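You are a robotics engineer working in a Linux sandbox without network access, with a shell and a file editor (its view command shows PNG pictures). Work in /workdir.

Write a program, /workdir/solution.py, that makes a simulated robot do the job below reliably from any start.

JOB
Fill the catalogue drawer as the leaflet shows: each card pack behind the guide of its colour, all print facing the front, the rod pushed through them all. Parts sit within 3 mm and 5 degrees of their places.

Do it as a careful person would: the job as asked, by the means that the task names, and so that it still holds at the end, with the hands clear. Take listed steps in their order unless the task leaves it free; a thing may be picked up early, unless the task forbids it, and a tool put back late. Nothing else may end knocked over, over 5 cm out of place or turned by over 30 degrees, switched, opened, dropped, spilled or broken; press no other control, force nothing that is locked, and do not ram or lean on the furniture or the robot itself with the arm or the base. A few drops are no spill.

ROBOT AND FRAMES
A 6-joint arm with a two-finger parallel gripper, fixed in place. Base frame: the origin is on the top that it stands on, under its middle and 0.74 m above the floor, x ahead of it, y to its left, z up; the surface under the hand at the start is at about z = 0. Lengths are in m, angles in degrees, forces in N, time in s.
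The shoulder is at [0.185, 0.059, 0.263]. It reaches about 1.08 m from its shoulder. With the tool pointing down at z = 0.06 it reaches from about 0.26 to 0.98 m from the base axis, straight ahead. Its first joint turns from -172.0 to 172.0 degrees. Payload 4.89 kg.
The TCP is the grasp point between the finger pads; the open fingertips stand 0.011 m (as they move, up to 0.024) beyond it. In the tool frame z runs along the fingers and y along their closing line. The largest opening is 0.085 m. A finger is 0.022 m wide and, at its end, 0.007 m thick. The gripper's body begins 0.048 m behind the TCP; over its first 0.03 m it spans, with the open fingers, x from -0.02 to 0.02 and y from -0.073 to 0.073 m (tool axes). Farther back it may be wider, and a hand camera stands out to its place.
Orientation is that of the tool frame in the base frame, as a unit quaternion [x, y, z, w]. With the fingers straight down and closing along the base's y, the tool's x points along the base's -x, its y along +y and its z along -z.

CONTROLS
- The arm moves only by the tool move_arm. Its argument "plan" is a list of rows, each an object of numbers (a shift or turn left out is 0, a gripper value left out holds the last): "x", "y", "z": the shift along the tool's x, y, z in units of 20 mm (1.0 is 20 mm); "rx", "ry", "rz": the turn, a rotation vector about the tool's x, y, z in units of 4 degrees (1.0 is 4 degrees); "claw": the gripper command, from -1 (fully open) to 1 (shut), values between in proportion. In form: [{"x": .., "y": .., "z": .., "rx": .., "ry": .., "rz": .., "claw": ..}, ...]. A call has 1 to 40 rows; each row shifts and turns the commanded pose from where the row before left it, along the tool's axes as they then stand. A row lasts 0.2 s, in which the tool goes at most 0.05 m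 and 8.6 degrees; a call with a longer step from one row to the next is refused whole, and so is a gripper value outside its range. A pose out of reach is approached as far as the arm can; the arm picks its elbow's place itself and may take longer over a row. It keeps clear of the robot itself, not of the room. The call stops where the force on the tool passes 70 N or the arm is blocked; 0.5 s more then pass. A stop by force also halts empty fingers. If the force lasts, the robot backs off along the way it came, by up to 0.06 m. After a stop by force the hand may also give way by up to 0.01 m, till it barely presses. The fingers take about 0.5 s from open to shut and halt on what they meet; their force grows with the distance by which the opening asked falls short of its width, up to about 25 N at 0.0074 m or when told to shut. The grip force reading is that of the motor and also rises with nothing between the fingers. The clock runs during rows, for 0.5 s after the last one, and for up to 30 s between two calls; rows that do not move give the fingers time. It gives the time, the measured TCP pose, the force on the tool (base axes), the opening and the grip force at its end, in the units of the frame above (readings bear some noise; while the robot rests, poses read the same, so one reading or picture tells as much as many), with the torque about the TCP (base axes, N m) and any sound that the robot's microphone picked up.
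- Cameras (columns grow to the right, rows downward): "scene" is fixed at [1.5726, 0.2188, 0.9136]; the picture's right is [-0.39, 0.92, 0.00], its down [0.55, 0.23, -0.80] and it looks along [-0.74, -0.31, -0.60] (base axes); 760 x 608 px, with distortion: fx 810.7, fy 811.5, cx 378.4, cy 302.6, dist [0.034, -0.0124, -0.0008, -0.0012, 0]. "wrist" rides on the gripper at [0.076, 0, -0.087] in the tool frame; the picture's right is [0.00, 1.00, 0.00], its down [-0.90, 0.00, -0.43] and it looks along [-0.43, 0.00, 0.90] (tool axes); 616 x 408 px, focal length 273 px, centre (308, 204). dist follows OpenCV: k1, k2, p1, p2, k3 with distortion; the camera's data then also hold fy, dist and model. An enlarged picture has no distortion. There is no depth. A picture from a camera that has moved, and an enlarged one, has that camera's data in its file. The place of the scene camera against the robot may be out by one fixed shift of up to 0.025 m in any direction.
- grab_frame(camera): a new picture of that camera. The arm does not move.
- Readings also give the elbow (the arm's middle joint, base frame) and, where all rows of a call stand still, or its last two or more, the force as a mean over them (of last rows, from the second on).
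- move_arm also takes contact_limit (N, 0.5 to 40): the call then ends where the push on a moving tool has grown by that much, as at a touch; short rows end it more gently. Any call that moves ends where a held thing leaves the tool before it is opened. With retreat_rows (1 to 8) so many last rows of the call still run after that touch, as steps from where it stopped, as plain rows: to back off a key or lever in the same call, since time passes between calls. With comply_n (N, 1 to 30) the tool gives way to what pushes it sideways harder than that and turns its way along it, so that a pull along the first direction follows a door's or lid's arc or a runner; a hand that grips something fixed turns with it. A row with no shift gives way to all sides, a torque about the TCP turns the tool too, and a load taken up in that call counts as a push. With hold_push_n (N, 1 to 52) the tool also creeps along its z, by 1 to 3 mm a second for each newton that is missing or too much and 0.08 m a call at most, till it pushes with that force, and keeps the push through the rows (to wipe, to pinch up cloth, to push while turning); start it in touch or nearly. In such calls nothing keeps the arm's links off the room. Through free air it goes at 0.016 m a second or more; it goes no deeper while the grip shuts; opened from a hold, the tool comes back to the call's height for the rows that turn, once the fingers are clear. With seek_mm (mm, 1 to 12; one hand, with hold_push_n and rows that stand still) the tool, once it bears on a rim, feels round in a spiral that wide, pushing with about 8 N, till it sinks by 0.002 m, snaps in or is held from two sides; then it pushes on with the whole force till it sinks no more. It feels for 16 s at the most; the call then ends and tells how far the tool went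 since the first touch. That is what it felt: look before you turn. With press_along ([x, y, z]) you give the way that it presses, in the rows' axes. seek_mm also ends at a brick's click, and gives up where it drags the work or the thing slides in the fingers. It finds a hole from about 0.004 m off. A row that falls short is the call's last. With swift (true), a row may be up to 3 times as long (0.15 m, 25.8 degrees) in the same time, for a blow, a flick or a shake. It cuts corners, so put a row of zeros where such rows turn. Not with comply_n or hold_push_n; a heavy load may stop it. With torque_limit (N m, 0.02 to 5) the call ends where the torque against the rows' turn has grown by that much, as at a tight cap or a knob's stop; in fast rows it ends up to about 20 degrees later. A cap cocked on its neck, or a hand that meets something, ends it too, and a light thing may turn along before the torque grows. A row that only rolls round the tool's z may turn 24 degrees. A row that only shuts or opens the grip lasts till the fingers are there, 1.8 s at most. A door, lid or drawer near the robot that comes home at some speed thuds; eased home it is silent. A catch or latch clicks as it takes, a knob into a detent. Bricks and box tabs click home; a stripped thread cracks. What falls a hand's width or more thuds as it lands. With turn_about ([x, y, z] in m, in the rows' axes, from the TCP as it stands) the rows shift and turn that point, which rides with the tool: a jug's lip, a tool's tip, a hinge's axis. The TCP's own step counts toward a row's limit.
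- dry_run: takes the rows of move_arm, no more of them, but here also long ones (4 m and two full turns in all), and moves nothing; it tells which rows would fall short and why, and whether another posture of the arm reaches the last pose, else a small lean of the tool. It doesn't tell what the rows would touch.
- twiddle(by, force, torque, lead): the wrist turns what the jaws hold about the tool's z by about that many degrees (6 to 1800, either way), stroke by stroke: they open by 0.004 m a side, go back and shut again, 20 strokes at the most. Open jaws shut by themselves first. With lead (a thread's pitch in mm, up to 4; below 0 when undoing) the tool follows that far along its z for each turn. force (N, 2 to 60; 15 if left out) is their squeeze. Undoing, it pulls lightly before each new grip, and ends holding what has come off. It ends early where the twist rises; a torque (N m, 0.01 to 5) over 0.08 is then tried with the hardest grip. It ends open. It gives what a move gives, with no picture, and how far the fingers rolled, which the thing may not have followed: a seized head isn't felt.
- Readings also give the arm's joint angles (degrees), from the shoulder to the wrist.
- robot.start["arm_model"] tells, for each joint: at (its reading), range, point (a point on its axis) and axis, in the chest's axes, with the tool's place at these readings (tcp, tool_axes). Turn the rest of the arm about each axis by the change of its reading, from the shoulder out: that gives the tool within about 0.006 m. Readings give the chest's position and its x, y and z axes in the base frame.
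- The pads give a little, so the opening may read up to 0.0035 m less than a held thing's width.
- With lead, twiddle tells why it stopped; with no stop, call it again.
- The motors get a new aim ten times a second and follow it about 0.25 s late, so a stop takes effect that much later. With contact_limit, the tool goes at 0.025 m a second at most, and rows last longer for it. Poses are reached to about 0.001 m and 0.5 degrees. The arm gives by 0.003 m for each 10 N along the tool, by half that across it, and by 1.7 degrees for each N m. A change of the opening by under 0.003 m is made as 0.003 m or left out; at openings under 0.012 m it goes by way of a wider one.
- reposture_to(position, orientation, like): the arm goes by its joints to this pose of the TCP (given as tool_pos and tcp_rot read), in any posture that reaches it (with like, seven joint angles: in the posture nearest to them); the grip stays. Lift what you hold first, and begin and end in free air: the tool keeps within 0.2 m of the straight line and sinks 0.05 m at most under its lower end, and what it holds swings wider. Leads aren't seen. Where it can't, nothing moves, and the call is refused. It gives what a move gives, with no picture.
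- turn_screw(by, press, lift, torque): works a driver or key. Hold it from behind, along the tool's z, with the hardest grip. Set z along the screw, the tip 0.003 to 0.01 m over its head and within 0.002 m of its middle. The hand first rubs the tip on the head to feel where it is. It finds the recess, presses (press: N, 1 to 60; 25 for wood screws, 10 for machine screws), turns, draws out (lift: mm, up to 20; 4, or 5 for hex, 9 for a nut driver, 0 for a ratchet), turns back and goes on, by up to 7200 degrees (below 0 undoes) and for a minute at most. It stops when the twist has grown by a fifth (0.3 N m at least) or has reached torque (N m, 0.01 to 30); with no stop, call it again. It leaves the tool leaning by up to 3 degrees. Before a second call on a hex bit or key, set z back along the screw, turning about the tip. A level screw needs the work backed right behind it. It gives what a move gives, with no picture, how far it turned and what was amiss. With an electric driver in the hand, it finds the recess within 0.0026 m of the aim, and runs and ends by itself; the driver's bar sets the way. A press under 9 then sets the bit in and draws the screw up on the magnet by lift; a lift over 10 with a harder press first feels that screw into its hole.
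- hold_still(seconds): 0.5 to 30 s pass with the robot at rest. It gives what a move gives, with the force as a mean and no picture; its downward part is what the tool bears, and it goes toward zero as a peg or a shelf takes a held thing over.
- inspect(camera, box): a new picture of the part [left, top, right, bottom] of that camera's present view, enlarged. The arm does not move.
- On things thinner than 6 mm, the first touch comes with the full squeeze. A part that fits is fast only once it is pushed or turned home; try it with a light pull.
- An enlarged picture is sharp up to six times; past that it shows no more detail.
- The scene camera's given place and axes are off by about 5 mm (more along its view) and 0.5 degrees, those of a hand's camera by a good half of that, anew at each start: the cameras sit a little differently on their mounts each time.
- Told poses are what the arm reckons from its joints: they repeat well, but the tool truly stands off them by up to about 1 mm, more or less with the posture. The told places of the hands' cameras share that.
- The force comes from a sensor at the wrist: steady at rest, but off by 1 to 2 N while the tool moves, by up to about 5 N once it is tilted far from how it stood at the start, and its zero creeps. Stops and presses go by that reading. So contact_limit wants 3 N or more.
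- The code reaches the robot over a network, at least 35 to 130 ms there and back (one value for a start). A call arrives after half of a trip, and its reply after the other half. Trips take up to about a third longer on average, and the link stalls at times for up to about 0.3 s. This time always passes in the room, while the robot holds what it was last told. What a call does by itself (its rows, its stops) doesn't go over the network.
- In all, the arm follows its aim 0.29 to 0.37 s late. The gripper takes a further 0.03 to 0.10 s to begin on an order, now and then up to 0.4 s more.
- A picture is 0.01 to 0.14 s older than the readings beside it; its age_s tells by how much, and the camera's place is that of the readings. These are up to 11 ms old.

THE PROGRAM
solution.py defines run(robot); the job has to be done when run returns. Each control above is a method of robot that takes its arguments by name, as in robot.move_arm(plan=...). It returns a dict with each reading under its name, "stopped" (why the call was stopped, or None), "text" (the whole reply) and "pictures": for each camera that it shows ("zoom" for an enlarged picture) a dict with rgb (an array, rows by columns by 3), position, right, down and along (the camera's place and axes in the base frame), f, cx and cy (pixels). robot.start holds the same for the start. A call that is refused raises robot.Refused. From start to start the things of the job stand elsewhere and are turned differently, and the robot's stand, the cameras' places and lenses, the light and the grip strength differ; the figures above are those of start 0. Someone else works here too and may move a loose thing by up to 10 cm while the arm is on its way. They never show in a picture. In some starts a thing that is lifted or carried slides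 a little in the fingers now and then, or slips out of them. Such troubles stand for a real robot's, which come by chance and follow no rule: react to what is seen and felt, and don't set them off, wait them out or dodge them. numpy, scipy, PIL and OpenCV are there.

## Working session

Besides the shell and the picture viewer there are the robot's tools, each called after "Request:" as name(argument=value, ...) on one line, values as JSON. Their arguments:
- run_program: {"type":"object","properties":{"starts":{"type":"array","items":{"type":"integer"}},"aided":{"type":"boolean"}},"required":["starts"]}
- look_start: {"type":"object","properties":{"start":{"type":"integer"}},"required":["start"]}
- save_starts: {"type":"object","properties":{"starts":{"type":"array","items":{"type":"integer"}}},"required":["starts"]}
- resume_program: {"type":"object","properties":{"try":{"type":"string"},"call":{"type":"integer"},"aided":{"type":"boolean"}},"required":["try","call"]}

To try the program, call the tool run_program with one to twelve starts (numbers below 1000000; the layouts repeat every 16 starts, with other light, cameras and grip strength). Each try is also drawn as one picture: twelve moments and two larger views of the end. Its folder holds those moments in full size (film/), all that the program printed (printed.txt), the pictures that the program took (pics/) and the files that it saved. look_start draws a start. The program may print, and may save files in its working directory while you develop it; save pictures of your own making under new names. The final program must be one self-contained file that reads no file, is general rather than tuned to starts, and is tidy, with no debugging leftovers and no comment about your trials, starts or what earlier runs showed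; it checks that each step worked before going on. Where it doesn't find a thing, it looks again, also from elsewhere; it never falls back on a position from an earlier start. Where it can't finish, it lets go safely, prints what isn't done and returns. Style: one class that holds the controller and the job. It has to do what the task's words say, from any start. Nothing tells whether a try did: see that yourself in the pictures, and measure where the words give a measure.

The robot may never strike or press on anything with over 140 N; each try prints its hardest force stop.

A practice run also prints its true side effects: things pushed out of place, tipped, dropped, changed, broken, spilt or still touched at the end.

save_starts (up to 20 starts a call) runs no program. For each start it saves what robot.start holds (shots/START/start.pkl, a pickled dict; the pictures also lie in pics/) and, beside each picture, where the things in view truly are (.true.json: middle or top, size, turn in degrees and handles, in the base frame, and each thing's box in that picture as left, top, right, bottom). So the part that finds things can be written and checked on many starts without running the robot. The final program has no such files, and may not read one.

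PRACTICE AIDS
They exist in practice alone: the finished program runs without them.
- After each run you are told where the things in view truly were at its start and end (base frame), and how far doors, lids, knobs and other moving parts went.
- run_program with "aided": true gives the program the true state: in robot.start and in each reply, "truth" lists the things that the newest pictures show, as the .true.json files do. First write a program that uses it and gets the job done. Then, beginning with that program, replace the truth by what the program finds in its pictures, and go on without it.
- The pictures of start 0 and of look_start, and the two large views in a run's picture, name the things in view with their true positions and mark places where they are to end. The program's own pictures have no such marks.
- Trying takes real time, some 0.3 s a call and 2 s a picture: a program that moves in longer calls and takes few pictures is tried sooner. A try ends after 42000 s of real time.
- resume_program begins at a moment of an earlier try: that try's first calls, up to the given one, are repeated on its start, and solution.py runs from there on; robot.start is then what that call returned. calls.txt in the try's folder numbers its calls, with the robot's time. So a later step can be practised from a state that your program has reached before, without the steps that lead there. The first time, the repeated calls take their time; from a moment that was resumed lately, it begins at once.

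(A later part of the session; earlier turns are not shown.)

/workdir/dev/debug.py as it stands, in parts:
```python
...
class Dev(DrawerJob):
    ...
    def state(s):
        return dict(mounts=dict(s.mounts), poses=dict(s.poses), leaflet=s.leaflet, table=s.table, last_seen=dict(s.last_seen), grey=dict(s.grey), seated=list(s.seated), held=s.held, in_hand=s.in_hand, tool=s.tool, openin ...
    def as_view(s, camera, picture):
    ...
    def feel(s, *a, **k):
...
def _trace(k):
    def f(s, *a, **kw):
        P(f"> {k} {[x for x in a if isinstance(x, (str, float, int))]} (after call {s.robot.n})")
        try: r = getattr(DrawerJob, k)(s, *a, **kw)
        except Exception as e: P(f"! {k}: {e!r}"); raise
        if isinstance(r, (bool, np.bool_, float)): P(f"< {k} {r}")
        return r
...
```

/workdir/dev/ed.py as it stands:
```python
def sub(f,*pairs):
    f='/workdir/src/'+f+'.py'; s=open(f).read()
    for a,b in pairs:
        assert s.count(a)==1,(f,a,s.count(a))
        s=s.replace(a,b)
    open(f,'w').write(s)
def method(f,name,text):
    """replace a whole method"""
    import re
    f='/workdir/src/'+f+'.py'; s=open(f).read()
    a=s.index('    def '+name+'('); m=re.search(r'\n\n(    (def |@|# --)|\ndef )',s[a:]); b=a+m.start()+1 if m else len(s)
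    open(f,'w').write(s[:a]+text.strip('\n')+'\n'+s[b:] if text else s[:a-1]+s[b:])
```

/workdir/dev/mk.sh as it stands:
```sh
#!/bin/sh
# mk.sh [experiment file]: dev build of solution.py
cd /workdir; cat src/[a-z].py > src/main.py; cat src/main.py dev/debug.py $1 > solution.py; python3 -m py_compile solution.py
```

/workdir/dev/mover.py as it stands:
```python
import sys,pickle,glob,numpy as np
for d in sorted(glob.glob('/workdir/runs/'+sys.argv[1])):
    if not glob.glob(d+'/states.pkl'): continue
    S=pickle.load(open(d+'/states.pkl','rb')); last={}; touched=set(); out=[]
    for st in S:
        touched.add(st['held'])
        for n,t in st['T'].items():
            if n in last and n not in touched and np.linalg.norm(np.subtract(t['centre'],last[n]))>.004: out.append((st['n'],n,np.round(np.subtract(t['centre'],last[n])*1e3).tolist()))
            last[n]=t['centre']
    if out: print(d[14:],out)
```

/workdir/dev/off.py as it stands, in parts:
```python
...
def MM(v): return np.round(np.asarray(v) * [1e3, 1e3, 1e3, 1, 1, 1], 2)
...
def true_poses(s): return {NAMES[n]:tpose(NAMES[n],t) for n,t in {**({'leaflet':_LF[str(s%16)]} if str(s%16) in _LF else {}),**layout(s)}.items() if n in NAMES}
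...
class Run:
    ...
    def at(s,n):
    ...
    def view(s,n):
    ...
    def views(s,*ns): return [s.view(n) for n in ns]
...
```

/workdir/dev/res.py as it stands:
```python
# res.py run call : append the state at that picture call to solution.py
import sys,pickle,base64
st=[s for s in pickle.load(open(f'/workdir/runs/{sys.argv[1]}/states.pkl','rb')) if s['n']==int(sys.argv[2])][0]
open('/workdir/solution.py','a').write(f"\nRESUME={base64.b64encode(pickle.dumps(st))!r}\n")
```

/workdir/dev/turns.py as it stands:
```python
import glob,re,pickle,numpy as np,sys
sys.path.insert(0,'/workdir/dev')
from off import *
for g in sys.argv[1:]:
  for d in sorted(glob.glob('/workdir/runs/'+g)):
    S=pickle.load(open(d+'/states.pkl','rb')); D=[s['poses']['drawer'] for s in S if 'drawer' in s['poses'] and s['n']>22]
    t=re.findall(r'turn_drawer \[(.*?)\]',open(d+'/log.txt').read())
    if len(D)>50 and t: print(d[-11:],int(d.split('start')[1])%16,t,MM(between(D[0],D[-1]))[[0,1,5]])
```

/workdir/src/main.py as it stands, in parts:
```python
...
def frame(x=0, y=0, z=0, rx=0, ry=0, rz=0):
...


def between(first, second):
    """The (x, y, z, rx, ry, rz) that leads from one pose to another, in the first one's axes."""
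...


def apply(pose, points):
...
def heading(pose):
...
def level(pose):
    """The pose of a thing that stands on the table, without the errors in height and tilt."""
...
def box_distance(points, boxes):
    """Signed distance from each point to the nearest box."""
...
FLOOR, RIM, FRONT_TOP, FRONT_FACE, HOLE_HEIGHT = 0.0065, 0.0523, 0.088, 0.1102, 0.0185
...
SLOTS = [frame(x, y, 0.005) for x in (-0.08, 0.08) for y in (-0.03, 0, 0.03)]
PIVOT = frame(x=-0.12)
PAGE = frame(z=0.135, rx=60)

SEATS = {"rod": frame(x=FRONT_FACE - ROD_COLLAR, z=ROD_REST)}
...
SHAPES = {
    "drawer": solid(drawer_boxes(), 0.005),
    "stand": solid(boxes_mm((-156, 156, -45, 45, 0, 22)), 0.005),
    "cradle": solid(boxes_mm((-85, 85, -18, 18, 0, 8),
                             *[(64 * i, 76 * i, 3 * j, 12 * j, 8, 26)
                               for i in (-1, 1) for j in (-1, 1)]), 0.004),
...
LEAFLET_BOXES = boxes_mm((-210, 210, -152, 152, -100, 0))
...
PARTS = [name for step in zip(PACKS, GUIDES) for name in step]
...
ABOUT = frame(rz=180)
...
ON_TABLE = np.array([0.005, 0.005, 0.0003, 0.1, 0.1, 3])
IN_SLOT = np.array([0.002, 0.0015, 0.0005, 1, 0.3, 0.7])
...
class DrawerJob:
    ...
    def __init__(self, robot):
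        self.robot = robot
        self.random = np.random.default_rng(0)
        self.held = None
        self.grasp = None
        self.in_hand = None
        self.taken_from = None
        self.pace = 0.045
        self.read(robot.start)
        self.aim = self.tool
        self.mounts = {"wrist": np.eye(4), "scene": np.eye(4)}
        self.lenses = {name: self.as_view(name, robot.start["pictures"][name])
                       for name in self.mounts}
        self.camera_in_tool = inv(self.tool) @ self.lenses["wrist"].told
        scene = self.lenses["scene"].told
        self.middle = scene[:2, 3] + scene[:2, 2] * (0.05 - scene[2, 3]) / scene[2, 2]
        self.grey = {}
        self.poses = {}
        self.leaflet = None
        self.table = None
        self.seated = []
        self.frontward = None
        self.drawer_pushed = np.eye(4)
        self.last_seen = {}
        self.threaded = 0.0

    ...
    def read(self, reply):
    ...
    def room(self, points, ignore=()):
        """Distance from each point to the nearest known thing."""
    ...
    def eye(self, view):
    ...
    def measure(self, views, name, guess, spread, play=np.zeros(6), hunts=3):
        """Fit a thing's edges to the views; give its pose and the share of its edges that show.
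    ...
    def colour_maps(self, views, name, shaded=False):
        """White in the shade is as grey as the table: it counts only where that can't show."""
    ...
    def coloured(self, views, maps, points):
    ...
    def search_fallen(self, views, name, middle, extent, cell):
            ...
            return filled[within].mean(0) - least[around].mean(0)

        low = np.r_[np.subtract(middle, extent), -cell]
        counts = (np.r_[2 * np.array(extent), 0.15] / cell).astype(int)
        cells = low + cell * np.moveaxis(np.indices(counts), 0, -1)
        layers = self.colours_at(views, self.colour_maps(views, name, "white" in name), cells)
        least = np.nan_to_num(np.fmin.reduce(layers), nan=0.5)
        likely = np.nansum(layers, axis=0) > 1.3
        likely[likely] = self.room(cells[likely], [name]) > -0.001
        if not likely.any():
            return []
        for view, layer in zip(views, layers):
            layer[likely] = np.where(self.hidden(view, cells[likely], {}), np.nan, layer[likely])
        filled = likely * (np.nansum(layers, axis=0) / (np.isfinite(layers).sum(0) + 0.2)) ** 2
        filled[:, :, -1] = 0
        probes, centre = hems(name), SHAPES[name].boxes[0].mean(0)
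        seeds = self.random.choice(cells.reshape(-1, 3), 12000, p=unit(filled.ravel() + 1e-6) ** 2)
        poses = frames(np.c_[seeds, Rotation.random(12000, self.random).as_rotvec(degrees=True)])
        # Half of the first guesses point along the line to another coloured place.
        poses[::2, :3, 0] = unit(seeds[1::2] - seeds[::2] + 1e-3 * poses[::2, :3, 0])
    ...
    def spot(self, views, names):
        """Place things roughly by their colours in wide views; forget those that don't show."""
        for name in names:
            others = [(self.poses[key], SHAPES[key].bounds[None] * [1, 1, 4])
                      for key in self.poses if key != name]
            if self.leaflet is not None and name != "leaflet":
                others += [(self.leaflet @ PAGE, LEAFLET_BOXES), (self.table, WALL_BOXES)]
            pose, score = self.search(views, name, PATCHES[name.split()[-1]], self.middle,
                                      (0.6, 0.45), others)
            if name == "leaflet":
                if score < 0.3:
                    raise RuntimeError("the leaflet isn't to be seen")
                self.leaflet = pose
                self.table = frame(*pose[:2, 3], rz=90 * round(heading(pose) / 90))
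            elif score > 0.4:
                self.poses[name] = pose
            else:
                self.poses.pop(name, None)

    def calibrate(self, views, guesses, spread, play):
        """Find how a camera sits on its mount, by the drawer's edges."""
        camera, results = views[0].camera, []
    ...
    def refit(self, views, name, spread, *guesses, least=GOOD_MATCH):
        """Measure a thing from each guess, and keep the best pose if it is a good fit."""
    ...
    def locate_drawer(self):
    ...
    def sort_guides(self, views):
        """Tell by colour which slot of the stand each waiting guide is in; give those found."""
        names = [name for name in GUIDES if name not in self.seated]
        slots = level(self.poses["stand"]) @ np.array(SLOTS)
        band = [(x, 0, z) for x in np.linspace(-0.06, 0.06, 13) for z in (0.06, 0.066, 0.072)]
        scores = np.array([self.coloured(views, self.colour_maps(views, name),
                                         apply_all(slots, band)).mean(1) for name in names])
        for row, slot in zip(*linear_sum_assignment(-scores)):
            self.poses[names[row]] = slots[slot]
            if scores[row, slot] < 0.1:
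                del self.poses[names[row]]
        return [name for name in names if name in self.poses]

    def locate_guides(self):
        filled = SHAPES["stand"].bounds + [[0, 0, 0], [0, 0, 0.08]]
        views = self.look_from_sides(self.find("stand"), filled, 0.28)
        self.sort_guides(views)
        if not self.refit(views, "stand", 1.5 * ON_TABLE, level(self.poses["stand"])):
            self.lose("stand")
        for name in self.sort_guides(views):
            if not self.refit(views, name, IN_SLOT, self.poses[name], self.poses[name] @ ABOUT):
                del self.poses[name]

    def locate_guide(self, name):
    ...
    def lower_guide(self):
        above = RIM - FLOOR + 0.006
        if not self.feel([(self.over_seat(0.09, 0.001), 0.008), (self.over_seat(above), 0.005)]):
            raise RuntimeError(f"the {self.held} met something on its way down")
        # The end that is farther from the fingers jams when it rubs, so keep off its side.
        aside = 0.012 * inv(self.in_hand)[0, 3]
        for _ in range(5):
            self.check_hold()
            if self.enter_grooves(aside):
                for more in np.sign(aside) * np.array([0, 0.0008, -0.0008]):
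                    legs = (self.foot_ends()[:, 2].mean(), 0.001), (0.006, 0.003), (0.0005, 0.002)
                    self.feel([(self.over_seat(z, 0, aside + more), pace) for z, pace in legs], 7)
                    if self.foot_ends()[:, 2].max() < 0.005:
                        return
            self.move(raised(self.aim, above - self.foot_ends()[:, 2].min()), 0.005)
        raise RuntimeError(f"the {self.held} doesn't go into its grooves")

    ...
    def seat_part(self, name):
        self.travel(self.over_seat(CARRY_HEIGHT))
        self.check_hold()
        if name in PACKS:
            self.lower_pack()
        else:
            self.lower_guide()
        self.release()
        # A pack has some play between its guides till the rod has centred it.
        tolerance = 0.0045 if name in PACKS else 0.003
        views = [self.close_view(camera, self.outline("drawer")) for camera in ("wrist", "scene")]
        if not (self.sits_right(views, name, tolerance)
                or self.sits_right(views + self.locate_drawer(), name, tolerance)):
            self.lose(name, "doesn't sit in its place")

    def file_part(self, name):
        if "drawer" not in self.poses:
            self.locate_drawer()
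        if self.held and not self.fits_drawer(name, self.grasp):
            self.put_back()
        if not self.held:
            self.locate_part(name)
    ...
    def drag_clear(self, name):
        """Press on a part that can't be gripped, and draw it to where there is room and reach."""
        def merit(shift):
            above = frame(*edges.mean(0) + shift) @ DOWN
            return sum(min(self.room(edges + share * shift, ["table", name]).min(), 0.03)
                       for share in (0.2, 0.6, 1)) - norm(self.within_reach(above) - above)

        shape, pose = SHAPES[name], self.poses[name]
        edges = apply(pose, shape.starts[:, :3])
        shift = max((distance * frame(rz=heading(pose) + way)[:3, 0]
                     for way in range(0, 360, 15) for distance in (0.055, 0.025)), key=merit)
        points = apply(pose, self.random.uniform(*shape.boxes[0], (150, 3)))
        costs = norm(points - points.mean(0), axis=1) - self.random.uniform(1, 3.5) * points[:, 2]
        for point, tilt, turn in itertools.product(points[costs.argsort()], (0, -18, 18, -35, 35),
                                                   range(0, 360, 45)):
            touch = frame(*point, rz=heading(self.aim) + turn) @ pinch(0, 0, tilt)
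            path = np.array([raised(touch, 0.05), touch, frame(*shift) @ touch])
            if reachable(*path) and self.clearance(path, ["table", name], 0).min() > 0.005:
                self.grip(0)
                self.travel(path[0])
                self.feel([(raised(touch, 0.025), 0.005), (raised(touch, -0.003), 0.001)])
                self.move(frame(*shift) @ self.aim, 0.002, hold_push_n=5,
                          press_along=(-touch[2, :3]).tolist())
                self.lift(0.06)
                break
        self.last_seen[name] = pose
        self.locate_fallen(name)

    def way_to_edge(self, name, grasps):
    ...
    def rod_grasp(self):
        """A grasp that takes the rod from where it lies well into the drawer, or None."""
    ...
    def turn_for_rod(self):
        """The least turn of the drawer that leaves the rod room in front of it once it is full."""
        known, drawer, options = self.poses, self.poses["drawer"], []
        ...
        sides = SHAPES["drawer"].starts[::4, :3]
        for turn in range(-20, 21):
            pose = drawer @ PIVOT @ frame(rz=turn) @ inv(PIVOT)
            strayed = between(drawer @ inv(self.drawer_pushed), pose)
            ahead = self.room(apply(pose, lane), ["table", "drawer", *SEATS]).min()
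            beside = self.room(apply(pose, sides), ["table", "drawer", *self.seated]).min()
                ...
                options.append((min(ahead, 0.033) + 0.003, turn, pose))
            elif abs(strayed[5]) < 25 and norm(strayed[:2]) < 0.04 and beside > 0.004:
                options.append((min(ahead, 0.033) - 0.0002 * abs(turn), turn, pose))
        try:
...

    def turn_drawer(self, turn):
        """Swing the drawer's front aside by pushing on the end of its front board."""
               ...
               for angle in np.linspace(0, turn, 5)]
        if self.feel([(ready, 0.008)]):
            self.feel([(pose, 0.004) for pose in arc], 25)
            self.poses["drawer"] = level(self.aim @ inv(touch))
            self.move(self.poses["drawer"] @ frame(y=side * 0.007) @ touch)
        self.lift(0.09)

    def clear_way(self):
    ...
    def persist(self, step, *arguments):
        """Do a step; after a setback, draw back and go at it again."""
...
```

```bash
cd /workdir && python3 dev/mover.py '0[3-7]*' 2>&1 | python3 -c "
import sys,ast,numpy as np
for l in sys.stdin:
    try: d,r=l.split(' ',1); r=ast.literal_eval(r)
    except Exception: print(l[:100]); continue
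    r=[x for x in r if np.hypot(*x[2][:2])>25 and abs(x[2][2])<3]
    if r: print(d,r)
" | cut -c1-200 | head -50
cat > dev/t5.py <<'E'
import sys,time; sys.path.insert(0,'/workdir/dev')
from off import *
r=Run('007_start0'); j=r.at(16); j.pace=.045
rng=np.random.default_rng(1)
def setup(s):
    T=true_poses(s); j.leaflet=T.pop('leaflet'); j.table=frame(*j.leaflet[:2,3]+[0,.01],rz=180); j.poses=T; j.held=None; j.drawer_pushed=np.eye(4); j.seated=[]
    return T
def moved(T,name='drawer'):
    while True:
        a=rng.uniform(0,6.283); d=rng.uniform(.04,.1)
        p=frame(d*np.cos(a),d*np.sin(a))@T[name]@frame(rz=rng.uniform(-20,20))
        if j.room(apply(p,SHAPES[name].starts[:,:3]),['table',name]).min()>.004: T[name]=p; return np.round([d*np.cos(a)*1e3,d*np.sin(a)*1e3,heading(p)])
if __name__=='__main__':
  ok=0
  for k in range(48):
    T=setup(k%16); m=moved(T); t=time.time()
    try: res=j.turn_for_rod(); ok+=1
    except RuntimeError: res=None
    print(k%16,m,res,round(time.time()-t,1),end=' | ')
  print(ok)
E
timeout 550 python3 dev/t5.py
```

```text
030_start77 [(32, 'white pack', [-210.0, 304.0, 0.0])]
031_start74 [(28, 'white guide', [25.0, -44.0, 0.0])]
033_start74 [(28, 'white guide', [22.0, -39.0, 0.0]), (52, 'white guide', [-23.0, 48.0, 0.0]), (78, 'white guide', [24.0, -44.0, 0.0]), (194, 'white guide', [301.0, 624.0, 0.0])]
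035_start74 [(28, 'white guide', [23.0, -43.0, 0.0]), (59, 'white guide', [287.0, 648.0, 0.0])]
040_start47 [(335, 'drawer', [-4.0, 30.0, 0.0])]
046_start82 [(28, 'rod', [-49.0, -23.0, 0.0]), (84, 'rod', [-49.0, -23.0, 0.0])]
054_start140 [(438, 'drawer', [-2.0, -31.0, 0.0])]
055_start162 [(332, 'drawer', [0.0, 28.0, 0.0])]
055_start163 [(348, 'drawer', [2.0, -29.0, 0.0])]
055_start167 [(285, 'pink pack', [-290.0, 267.0, 0.0]), (293, 'pink pack', [-34.0, -45.0, 0.0]), (328, 'pink pack', [34.0, 44.0, 0.0])]
055_start172 [(365, 'drawer', [-2.0, -31.0, 0.0])]
055_start175 [(340, 'drawer', [-2.0, 32.0, 0.0])]
056_start165 [(15, 'green guide', [0.0, 28.0, 0.0]), (28, 'green guide', [-9.0, -25.0, 0.0]), (42, 'green guide', [-1.0, 28.0, 0.0]), (66, 'green guide', [0.0, 26.0, 0.0])]
057_start174 [(134, 'green guide', [40.0, -23.0, 0.0]), (155, 'green guide', [29.0, -8.0, 0.0]), (186, 'green guide', [345.0, 339.0, 0.0])]
058_start174 [(155, 'green guide', [32.0, -18.0, 0.0]), (176, 'green guide', [33.0, -8.0, 0.0]), (197, 'green guide', [41.0, -2.0, 0.0]), (228, 'green guide', [291.0, 345.0, 0.0])]
064_start163 [(41, 'drawer', [2.0, -31.0, 0.0])]
064_start172 [(41, 'drawer', [-4.0, -33.0, 0.0])]
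064_start175 [(41, 'drawer', [-5.0, 35.0, 0.0])]
068_start165 [(40, 'rod', [87.0, -20.0, 0.0])]
071_start203 [(41, 'drawer', [-45.0, -33.0, 0.0])]
0 [  30.  -57. -178.] 17 1.2 | 1 [-42.  77. 169.] 0 0.8 | 2 [  16.   53. -174.] -8 1.0 | 3 [  -8.   49. -152.] 10 0.6 | 4 [  16.   42. -169.] -12 0.9 | 5 [ 60. -71. 174.] 8 1.4 | 6 [ -6.  40. 159.] 0 0.9 | 7 [ 48. -11. 178.] -3 0.9 | 8 [   2.   86. -180.] -5 1.2 | 9 [ -18.  -47. -175.] -18 1.3 | 10 [-40.  61. 147.] 14 9.1 | 11 [ 24.  59. 170.] 2 0.9 | 12 [ -23.   59. -160.] -16 0.8 | 13 [  30.   95. -175.] 0 1.4 | 14 [ -1. -67. 160.] -10 1.5 | 15 [-20.  85. 170.] 1 1.0 | 0 [  11.  -71. -176.] -18 1.3 | 1 [ -11.   45. -173.] -5 1.2 | 2 [ 14.  63. 175.] 0 1.0 | 3 [ 20. -39. 173.] 16 0.7 | 4 [  1. -44. 164.] -2 1.0 | 5 [-12.  72. 177.] 0 0.5 | 6 [ 66. -14. 166.] -3 0.9 | 7 [ 40.  17. 167.] 0 0.9 | 8 [ -29.   32. -162.] 6 1.2 | 9 [ -10.   74. -159.] -11 1.3 | 10 [ -6.  57. 172.] 0 1.1 | 11 [ -43.   21. -160.] -11 0.3 | 12 [ -22.   94. -160.] -10 0.8 | 13 [ 12.  58. 177.] 0 1.3 | 14 [ 37.  67. 154.] 11 0.7 | 15 [-28. -60. 177.] 8 1.1 | 0 [ -15.  -56. -179.] -14 1.3 | 1 [ -4.  63. 178.] 0 1.2 | 2 [ 31.  47. 173.] 0 1.1 | 3 [ -16.  -72. -174.] 2 0.6 | 4 [  3. -59. 171.] -10 1.0 | 5 [ -21.  -81. -173.] 0 1.5 | 6 [-10.  77. 165.] 0 0.9 | 7 [ 51.  36. 177.] 0 0.9 | 8 [  19.   71. -157.] 5 1.2 | 9 [ -41.   43. -162.] -12 1.3 | 10 [-35.  74. 161.] 6 7.8 | 11 [ -47.   -5. -178.] -7 0.6 | 12 [-46.  56. 177.] -4 0.8 | 13 [ 12.  60. 170.] 2 1.4 | 14 [   4.   42. -177.] -6 0.7 | 15 [ -26.   37. -174.] -11 1.0 | 48
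```

```bash
cd /workdir && cat > /tmp/q.py <<'E'
import sys; sys.path.insert(0,'/workdir/dev')
from off import *
r=Run('071_start203'); v=r.view(46); j=r.at(46)
known=j.poses; drawer=known['drawer']
lane = np.array([(FRONT_FACE + x, 0, HOLE_HEIGHT) for x in np.arange(0.02, 0.27, 0.01)]); sides = SHAPES["drawer"].starts[::4, :3]
print(MM(between(np.eye(4),j.drawer_pushed)))
for turn in range(-20,5,3):
    pose = drawer @ PIVOT @ frame(rz=turn) @ inv(PIVOT); j.poses=known
    strayed = between(drawer @ inv(j.drawer_pushed), pose)
    ahead = j.room(apply(pose, lane), ["table", "drawer", *SEATS]).min()
    beside = j.room(apply(pose, sides), ["table", "drawer", *j.seated]).min()
    j.poses = {**known, "drawer": pose, **{key: pose @ SEATS[key] for key in PARTS}}
    print(turn,MM(strayed)[[0,1,5]],round(ahead*1e3),round(beside*1e3),j.rod_grasp() is not None)
E
python3 /tmp/q.py
```

```text
[46.21 31.98  0.42  0.34  0.02  4.54]
-20 [ 42.24  -9.51 -15.46] 56 2 True
-17 [ 43.76  -3.41 -12.46] 43 3 True
-14 [44.95  2.76 -9.46] 30 4 True
-11 [45.82  8.98 -6.46] 17 6 True
-8 [46.36 15.24 -3.46] 4 8 False
-5 [46.58 21.51 -0.46] -3 12 False
-2 [46.46 27.8   2.54] -4 14 False
1 [46.02 34.06  5.54] -4 12 False
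4 [45.25 40.3   8.54] -4 3 False
```

```bash
cd /workdir && python3 dev/turns.py '064*' '055*'; cat > /tmp/q.py <<'E'
import sys,re; sys.path.insert(0,'/workdir/dev')
from off import *
band = [(x, 0, z) for x in np.linspace(-0.06, 0.06, 13) for z in (0.06, 0.066, 0.072)]
out=[];emp=[]
for d in sorted(glob.glob('/workdir/runs/0[4-7]*')):
    if not os.path.exists(d+'/log.txt') or not os.path.exists(d+'/states.pkl'): continue
    L=open(d+'/log.txt').read()
    pairs=sorted({(int(a),int(b)) for a,b in re.findall(r'measure0? stand pics \[(\d+), (\d+)\]',L)})
    if not pairs: continue
    try: r=Run(d.split('/')[-1])
    except Exception as e: continue
    for a,b in pairs[:3]:
        try:
            V=r.views(a,b); j=r.at(b); j.sort_guides(V)
            if not j.refit(V,'stand',1.5*ON_TABLE,level(j.poses['stand'])): continue
        except Exception as e: continue
        j.sort_guides(V); slots=level(j.poses['stand'])@np.array(SLOTS)
        for n,k in (('white guide',5),('orange guide',1),('blue guide',3),('yellow guide',2),('pink guide',0),('green guide',4)):
            there=n in r.T and norm(np.array(r.T[n]['centre'])-apply(slots[k],(0,0,.048)))<.004
            if there and n!='white guide': continue
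            c=j.coloured(V,j.colour_maps(V,n),apply(slots[k],band)).mean()
            m=max(j.measure(V,n,g,s)[1] for g in (slots[k],slots[k]@ABOUT) for s in (IN_SLOT,2*IN_SLOT))
            (out if there else emp).append((round(float(m),2),round(float(c),2)))
print('white there',len(out),sorted(out)[:12],sorted(out,key=lambda x:x[1])[:12]); print('empty',len(emp),sorted(emp)[::-1][:15])
E
timeout 560 python3 /tmp/q.py
```

```text
64_start163 3 ['13'] [ 3.21 29.81 11.87]
64_start165 5 ['-9'] [  4.36 -20.1   -8.36]
64_start172 12 ['14'] [ 4.73 31.93 13.01]
64_start175 15 ['-15'] [  5.14 -35.37 -13.99]
55_start161 1 ['-5', '-1'] [ 2.46 -9.26 -4.86]
55_start162 2 ['-13'] [  2.31 -26.97 -11.79]
55_start163 3 ['13'] [ 2.53 27.57 12.1 ]
55_start165 5 ['-9', '-1'] [  3.59 -18.66  -8.26]
55_start167 7 ['-3', '-1', '-1'] [ 1.79 -6.23 -3.03]
55_start168 8 ['2'] [0.47 2.91 1.3 ]
55_start169 9 ['-11', '-1'] [  4.12 -23.63 -10.55]
55_start171 11 ['-5'] [ 1.85 -9.53 -4.27]
55_start172 12 ['14'] [ 2.21 29.86 12.9 ]
55_start173 13 ['-10'] [  3.26 -20.92  -9.2 ]
55_start175 15 ['-15'] [  2.43 -31.91 -13.72]
white there 16 [(0.85, 0.41), (0.87, 0.29), (0.87, 0.5), (0.88, 0.35), (0.89, 0.49), (0.89, 0.56), (0.9, 0.12), (0.9, 0.24), (0.91, 0.09), (0.91, 0.1), (0.91, 0.32), (0.91, 0.58)] [(0.91, 0.09), (0.91, 0.1), (0.9, 0.12), (0.92, 0.21), (0.9, 0.24), (0.87, 0.29), (0.91, 0.32), (0.88, 0.35), (0.92, 0.37), (0.85, 0.41), (0.89, 0.49), (0.87, 0.5)]
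empty 159 [(0.94, 0.0), (0.94, 0.0), (0.94, 0.0), (0.93, 0.04), (0.93, 0.0), (0.93, 0.0), (0.93, 0.0), (0.93, 0.0), (0.93, 0.0), (0.93, 0.0), (0.93, 0.0), (0.93, 0.0), (0.93, 0.0), (0.93, 0.0), (0.93, 0.0)]
```

```bash
cd /workdir && sed -i 's|m=max(j.measure(V,n,g,s)\[1\] for g in (slots\[k\],slots\[k\]@ABOUT) for s in (IN_SLOT,2\*IN_SLOT))|m=max(f[1]*(abs(between(slots[k],f[0])[1])<.005) for f in [j.measure(V,n,g,s) for g in (slots[k],slots[k]@ABOUT) for s in (IN_SLOT,2*IN_SLOT)])|' /tmp/q.py && timeout 560 python3 /tmp/q.py
```

```text
white there 16 [(0.85, 0.41), (0.87, 0.29), (0.87, 0.5), (0.88, 0.35), (0.89, 0.49), (0.89, 0.56), (0.9, 0.12), (0.9, 0.24), (0.91, 0.09), (0.91, 0.1), (0.91, 0.32), (0.91, 0.58)] [(0.91, 0.09), (0.91, 0.1), (0.9, 0.12), (0.92, 0.21), (0.9, 0.24), (0.87, 0.29), (0.91, 0.32), (0.88, 0.35), (0.92, 0.37), (0.85, 0.41), (0.89, 0.49), (0.87, 0.5)]
empty 159 [(0.94, 0.0), (0.94, 0.0), (0.94, 0.0), (0.93, 0.04), (0.93, 0.0), (0.93, 0.0), (0.93, 0.0), (0.93, 0.0), (0.93, 0.0), (0.93, 0.0), (0.93, 0.0), (0.93, 0.0), (0.93, 0.0), (0.93, 0.0), (0.93, 0.0)]
```

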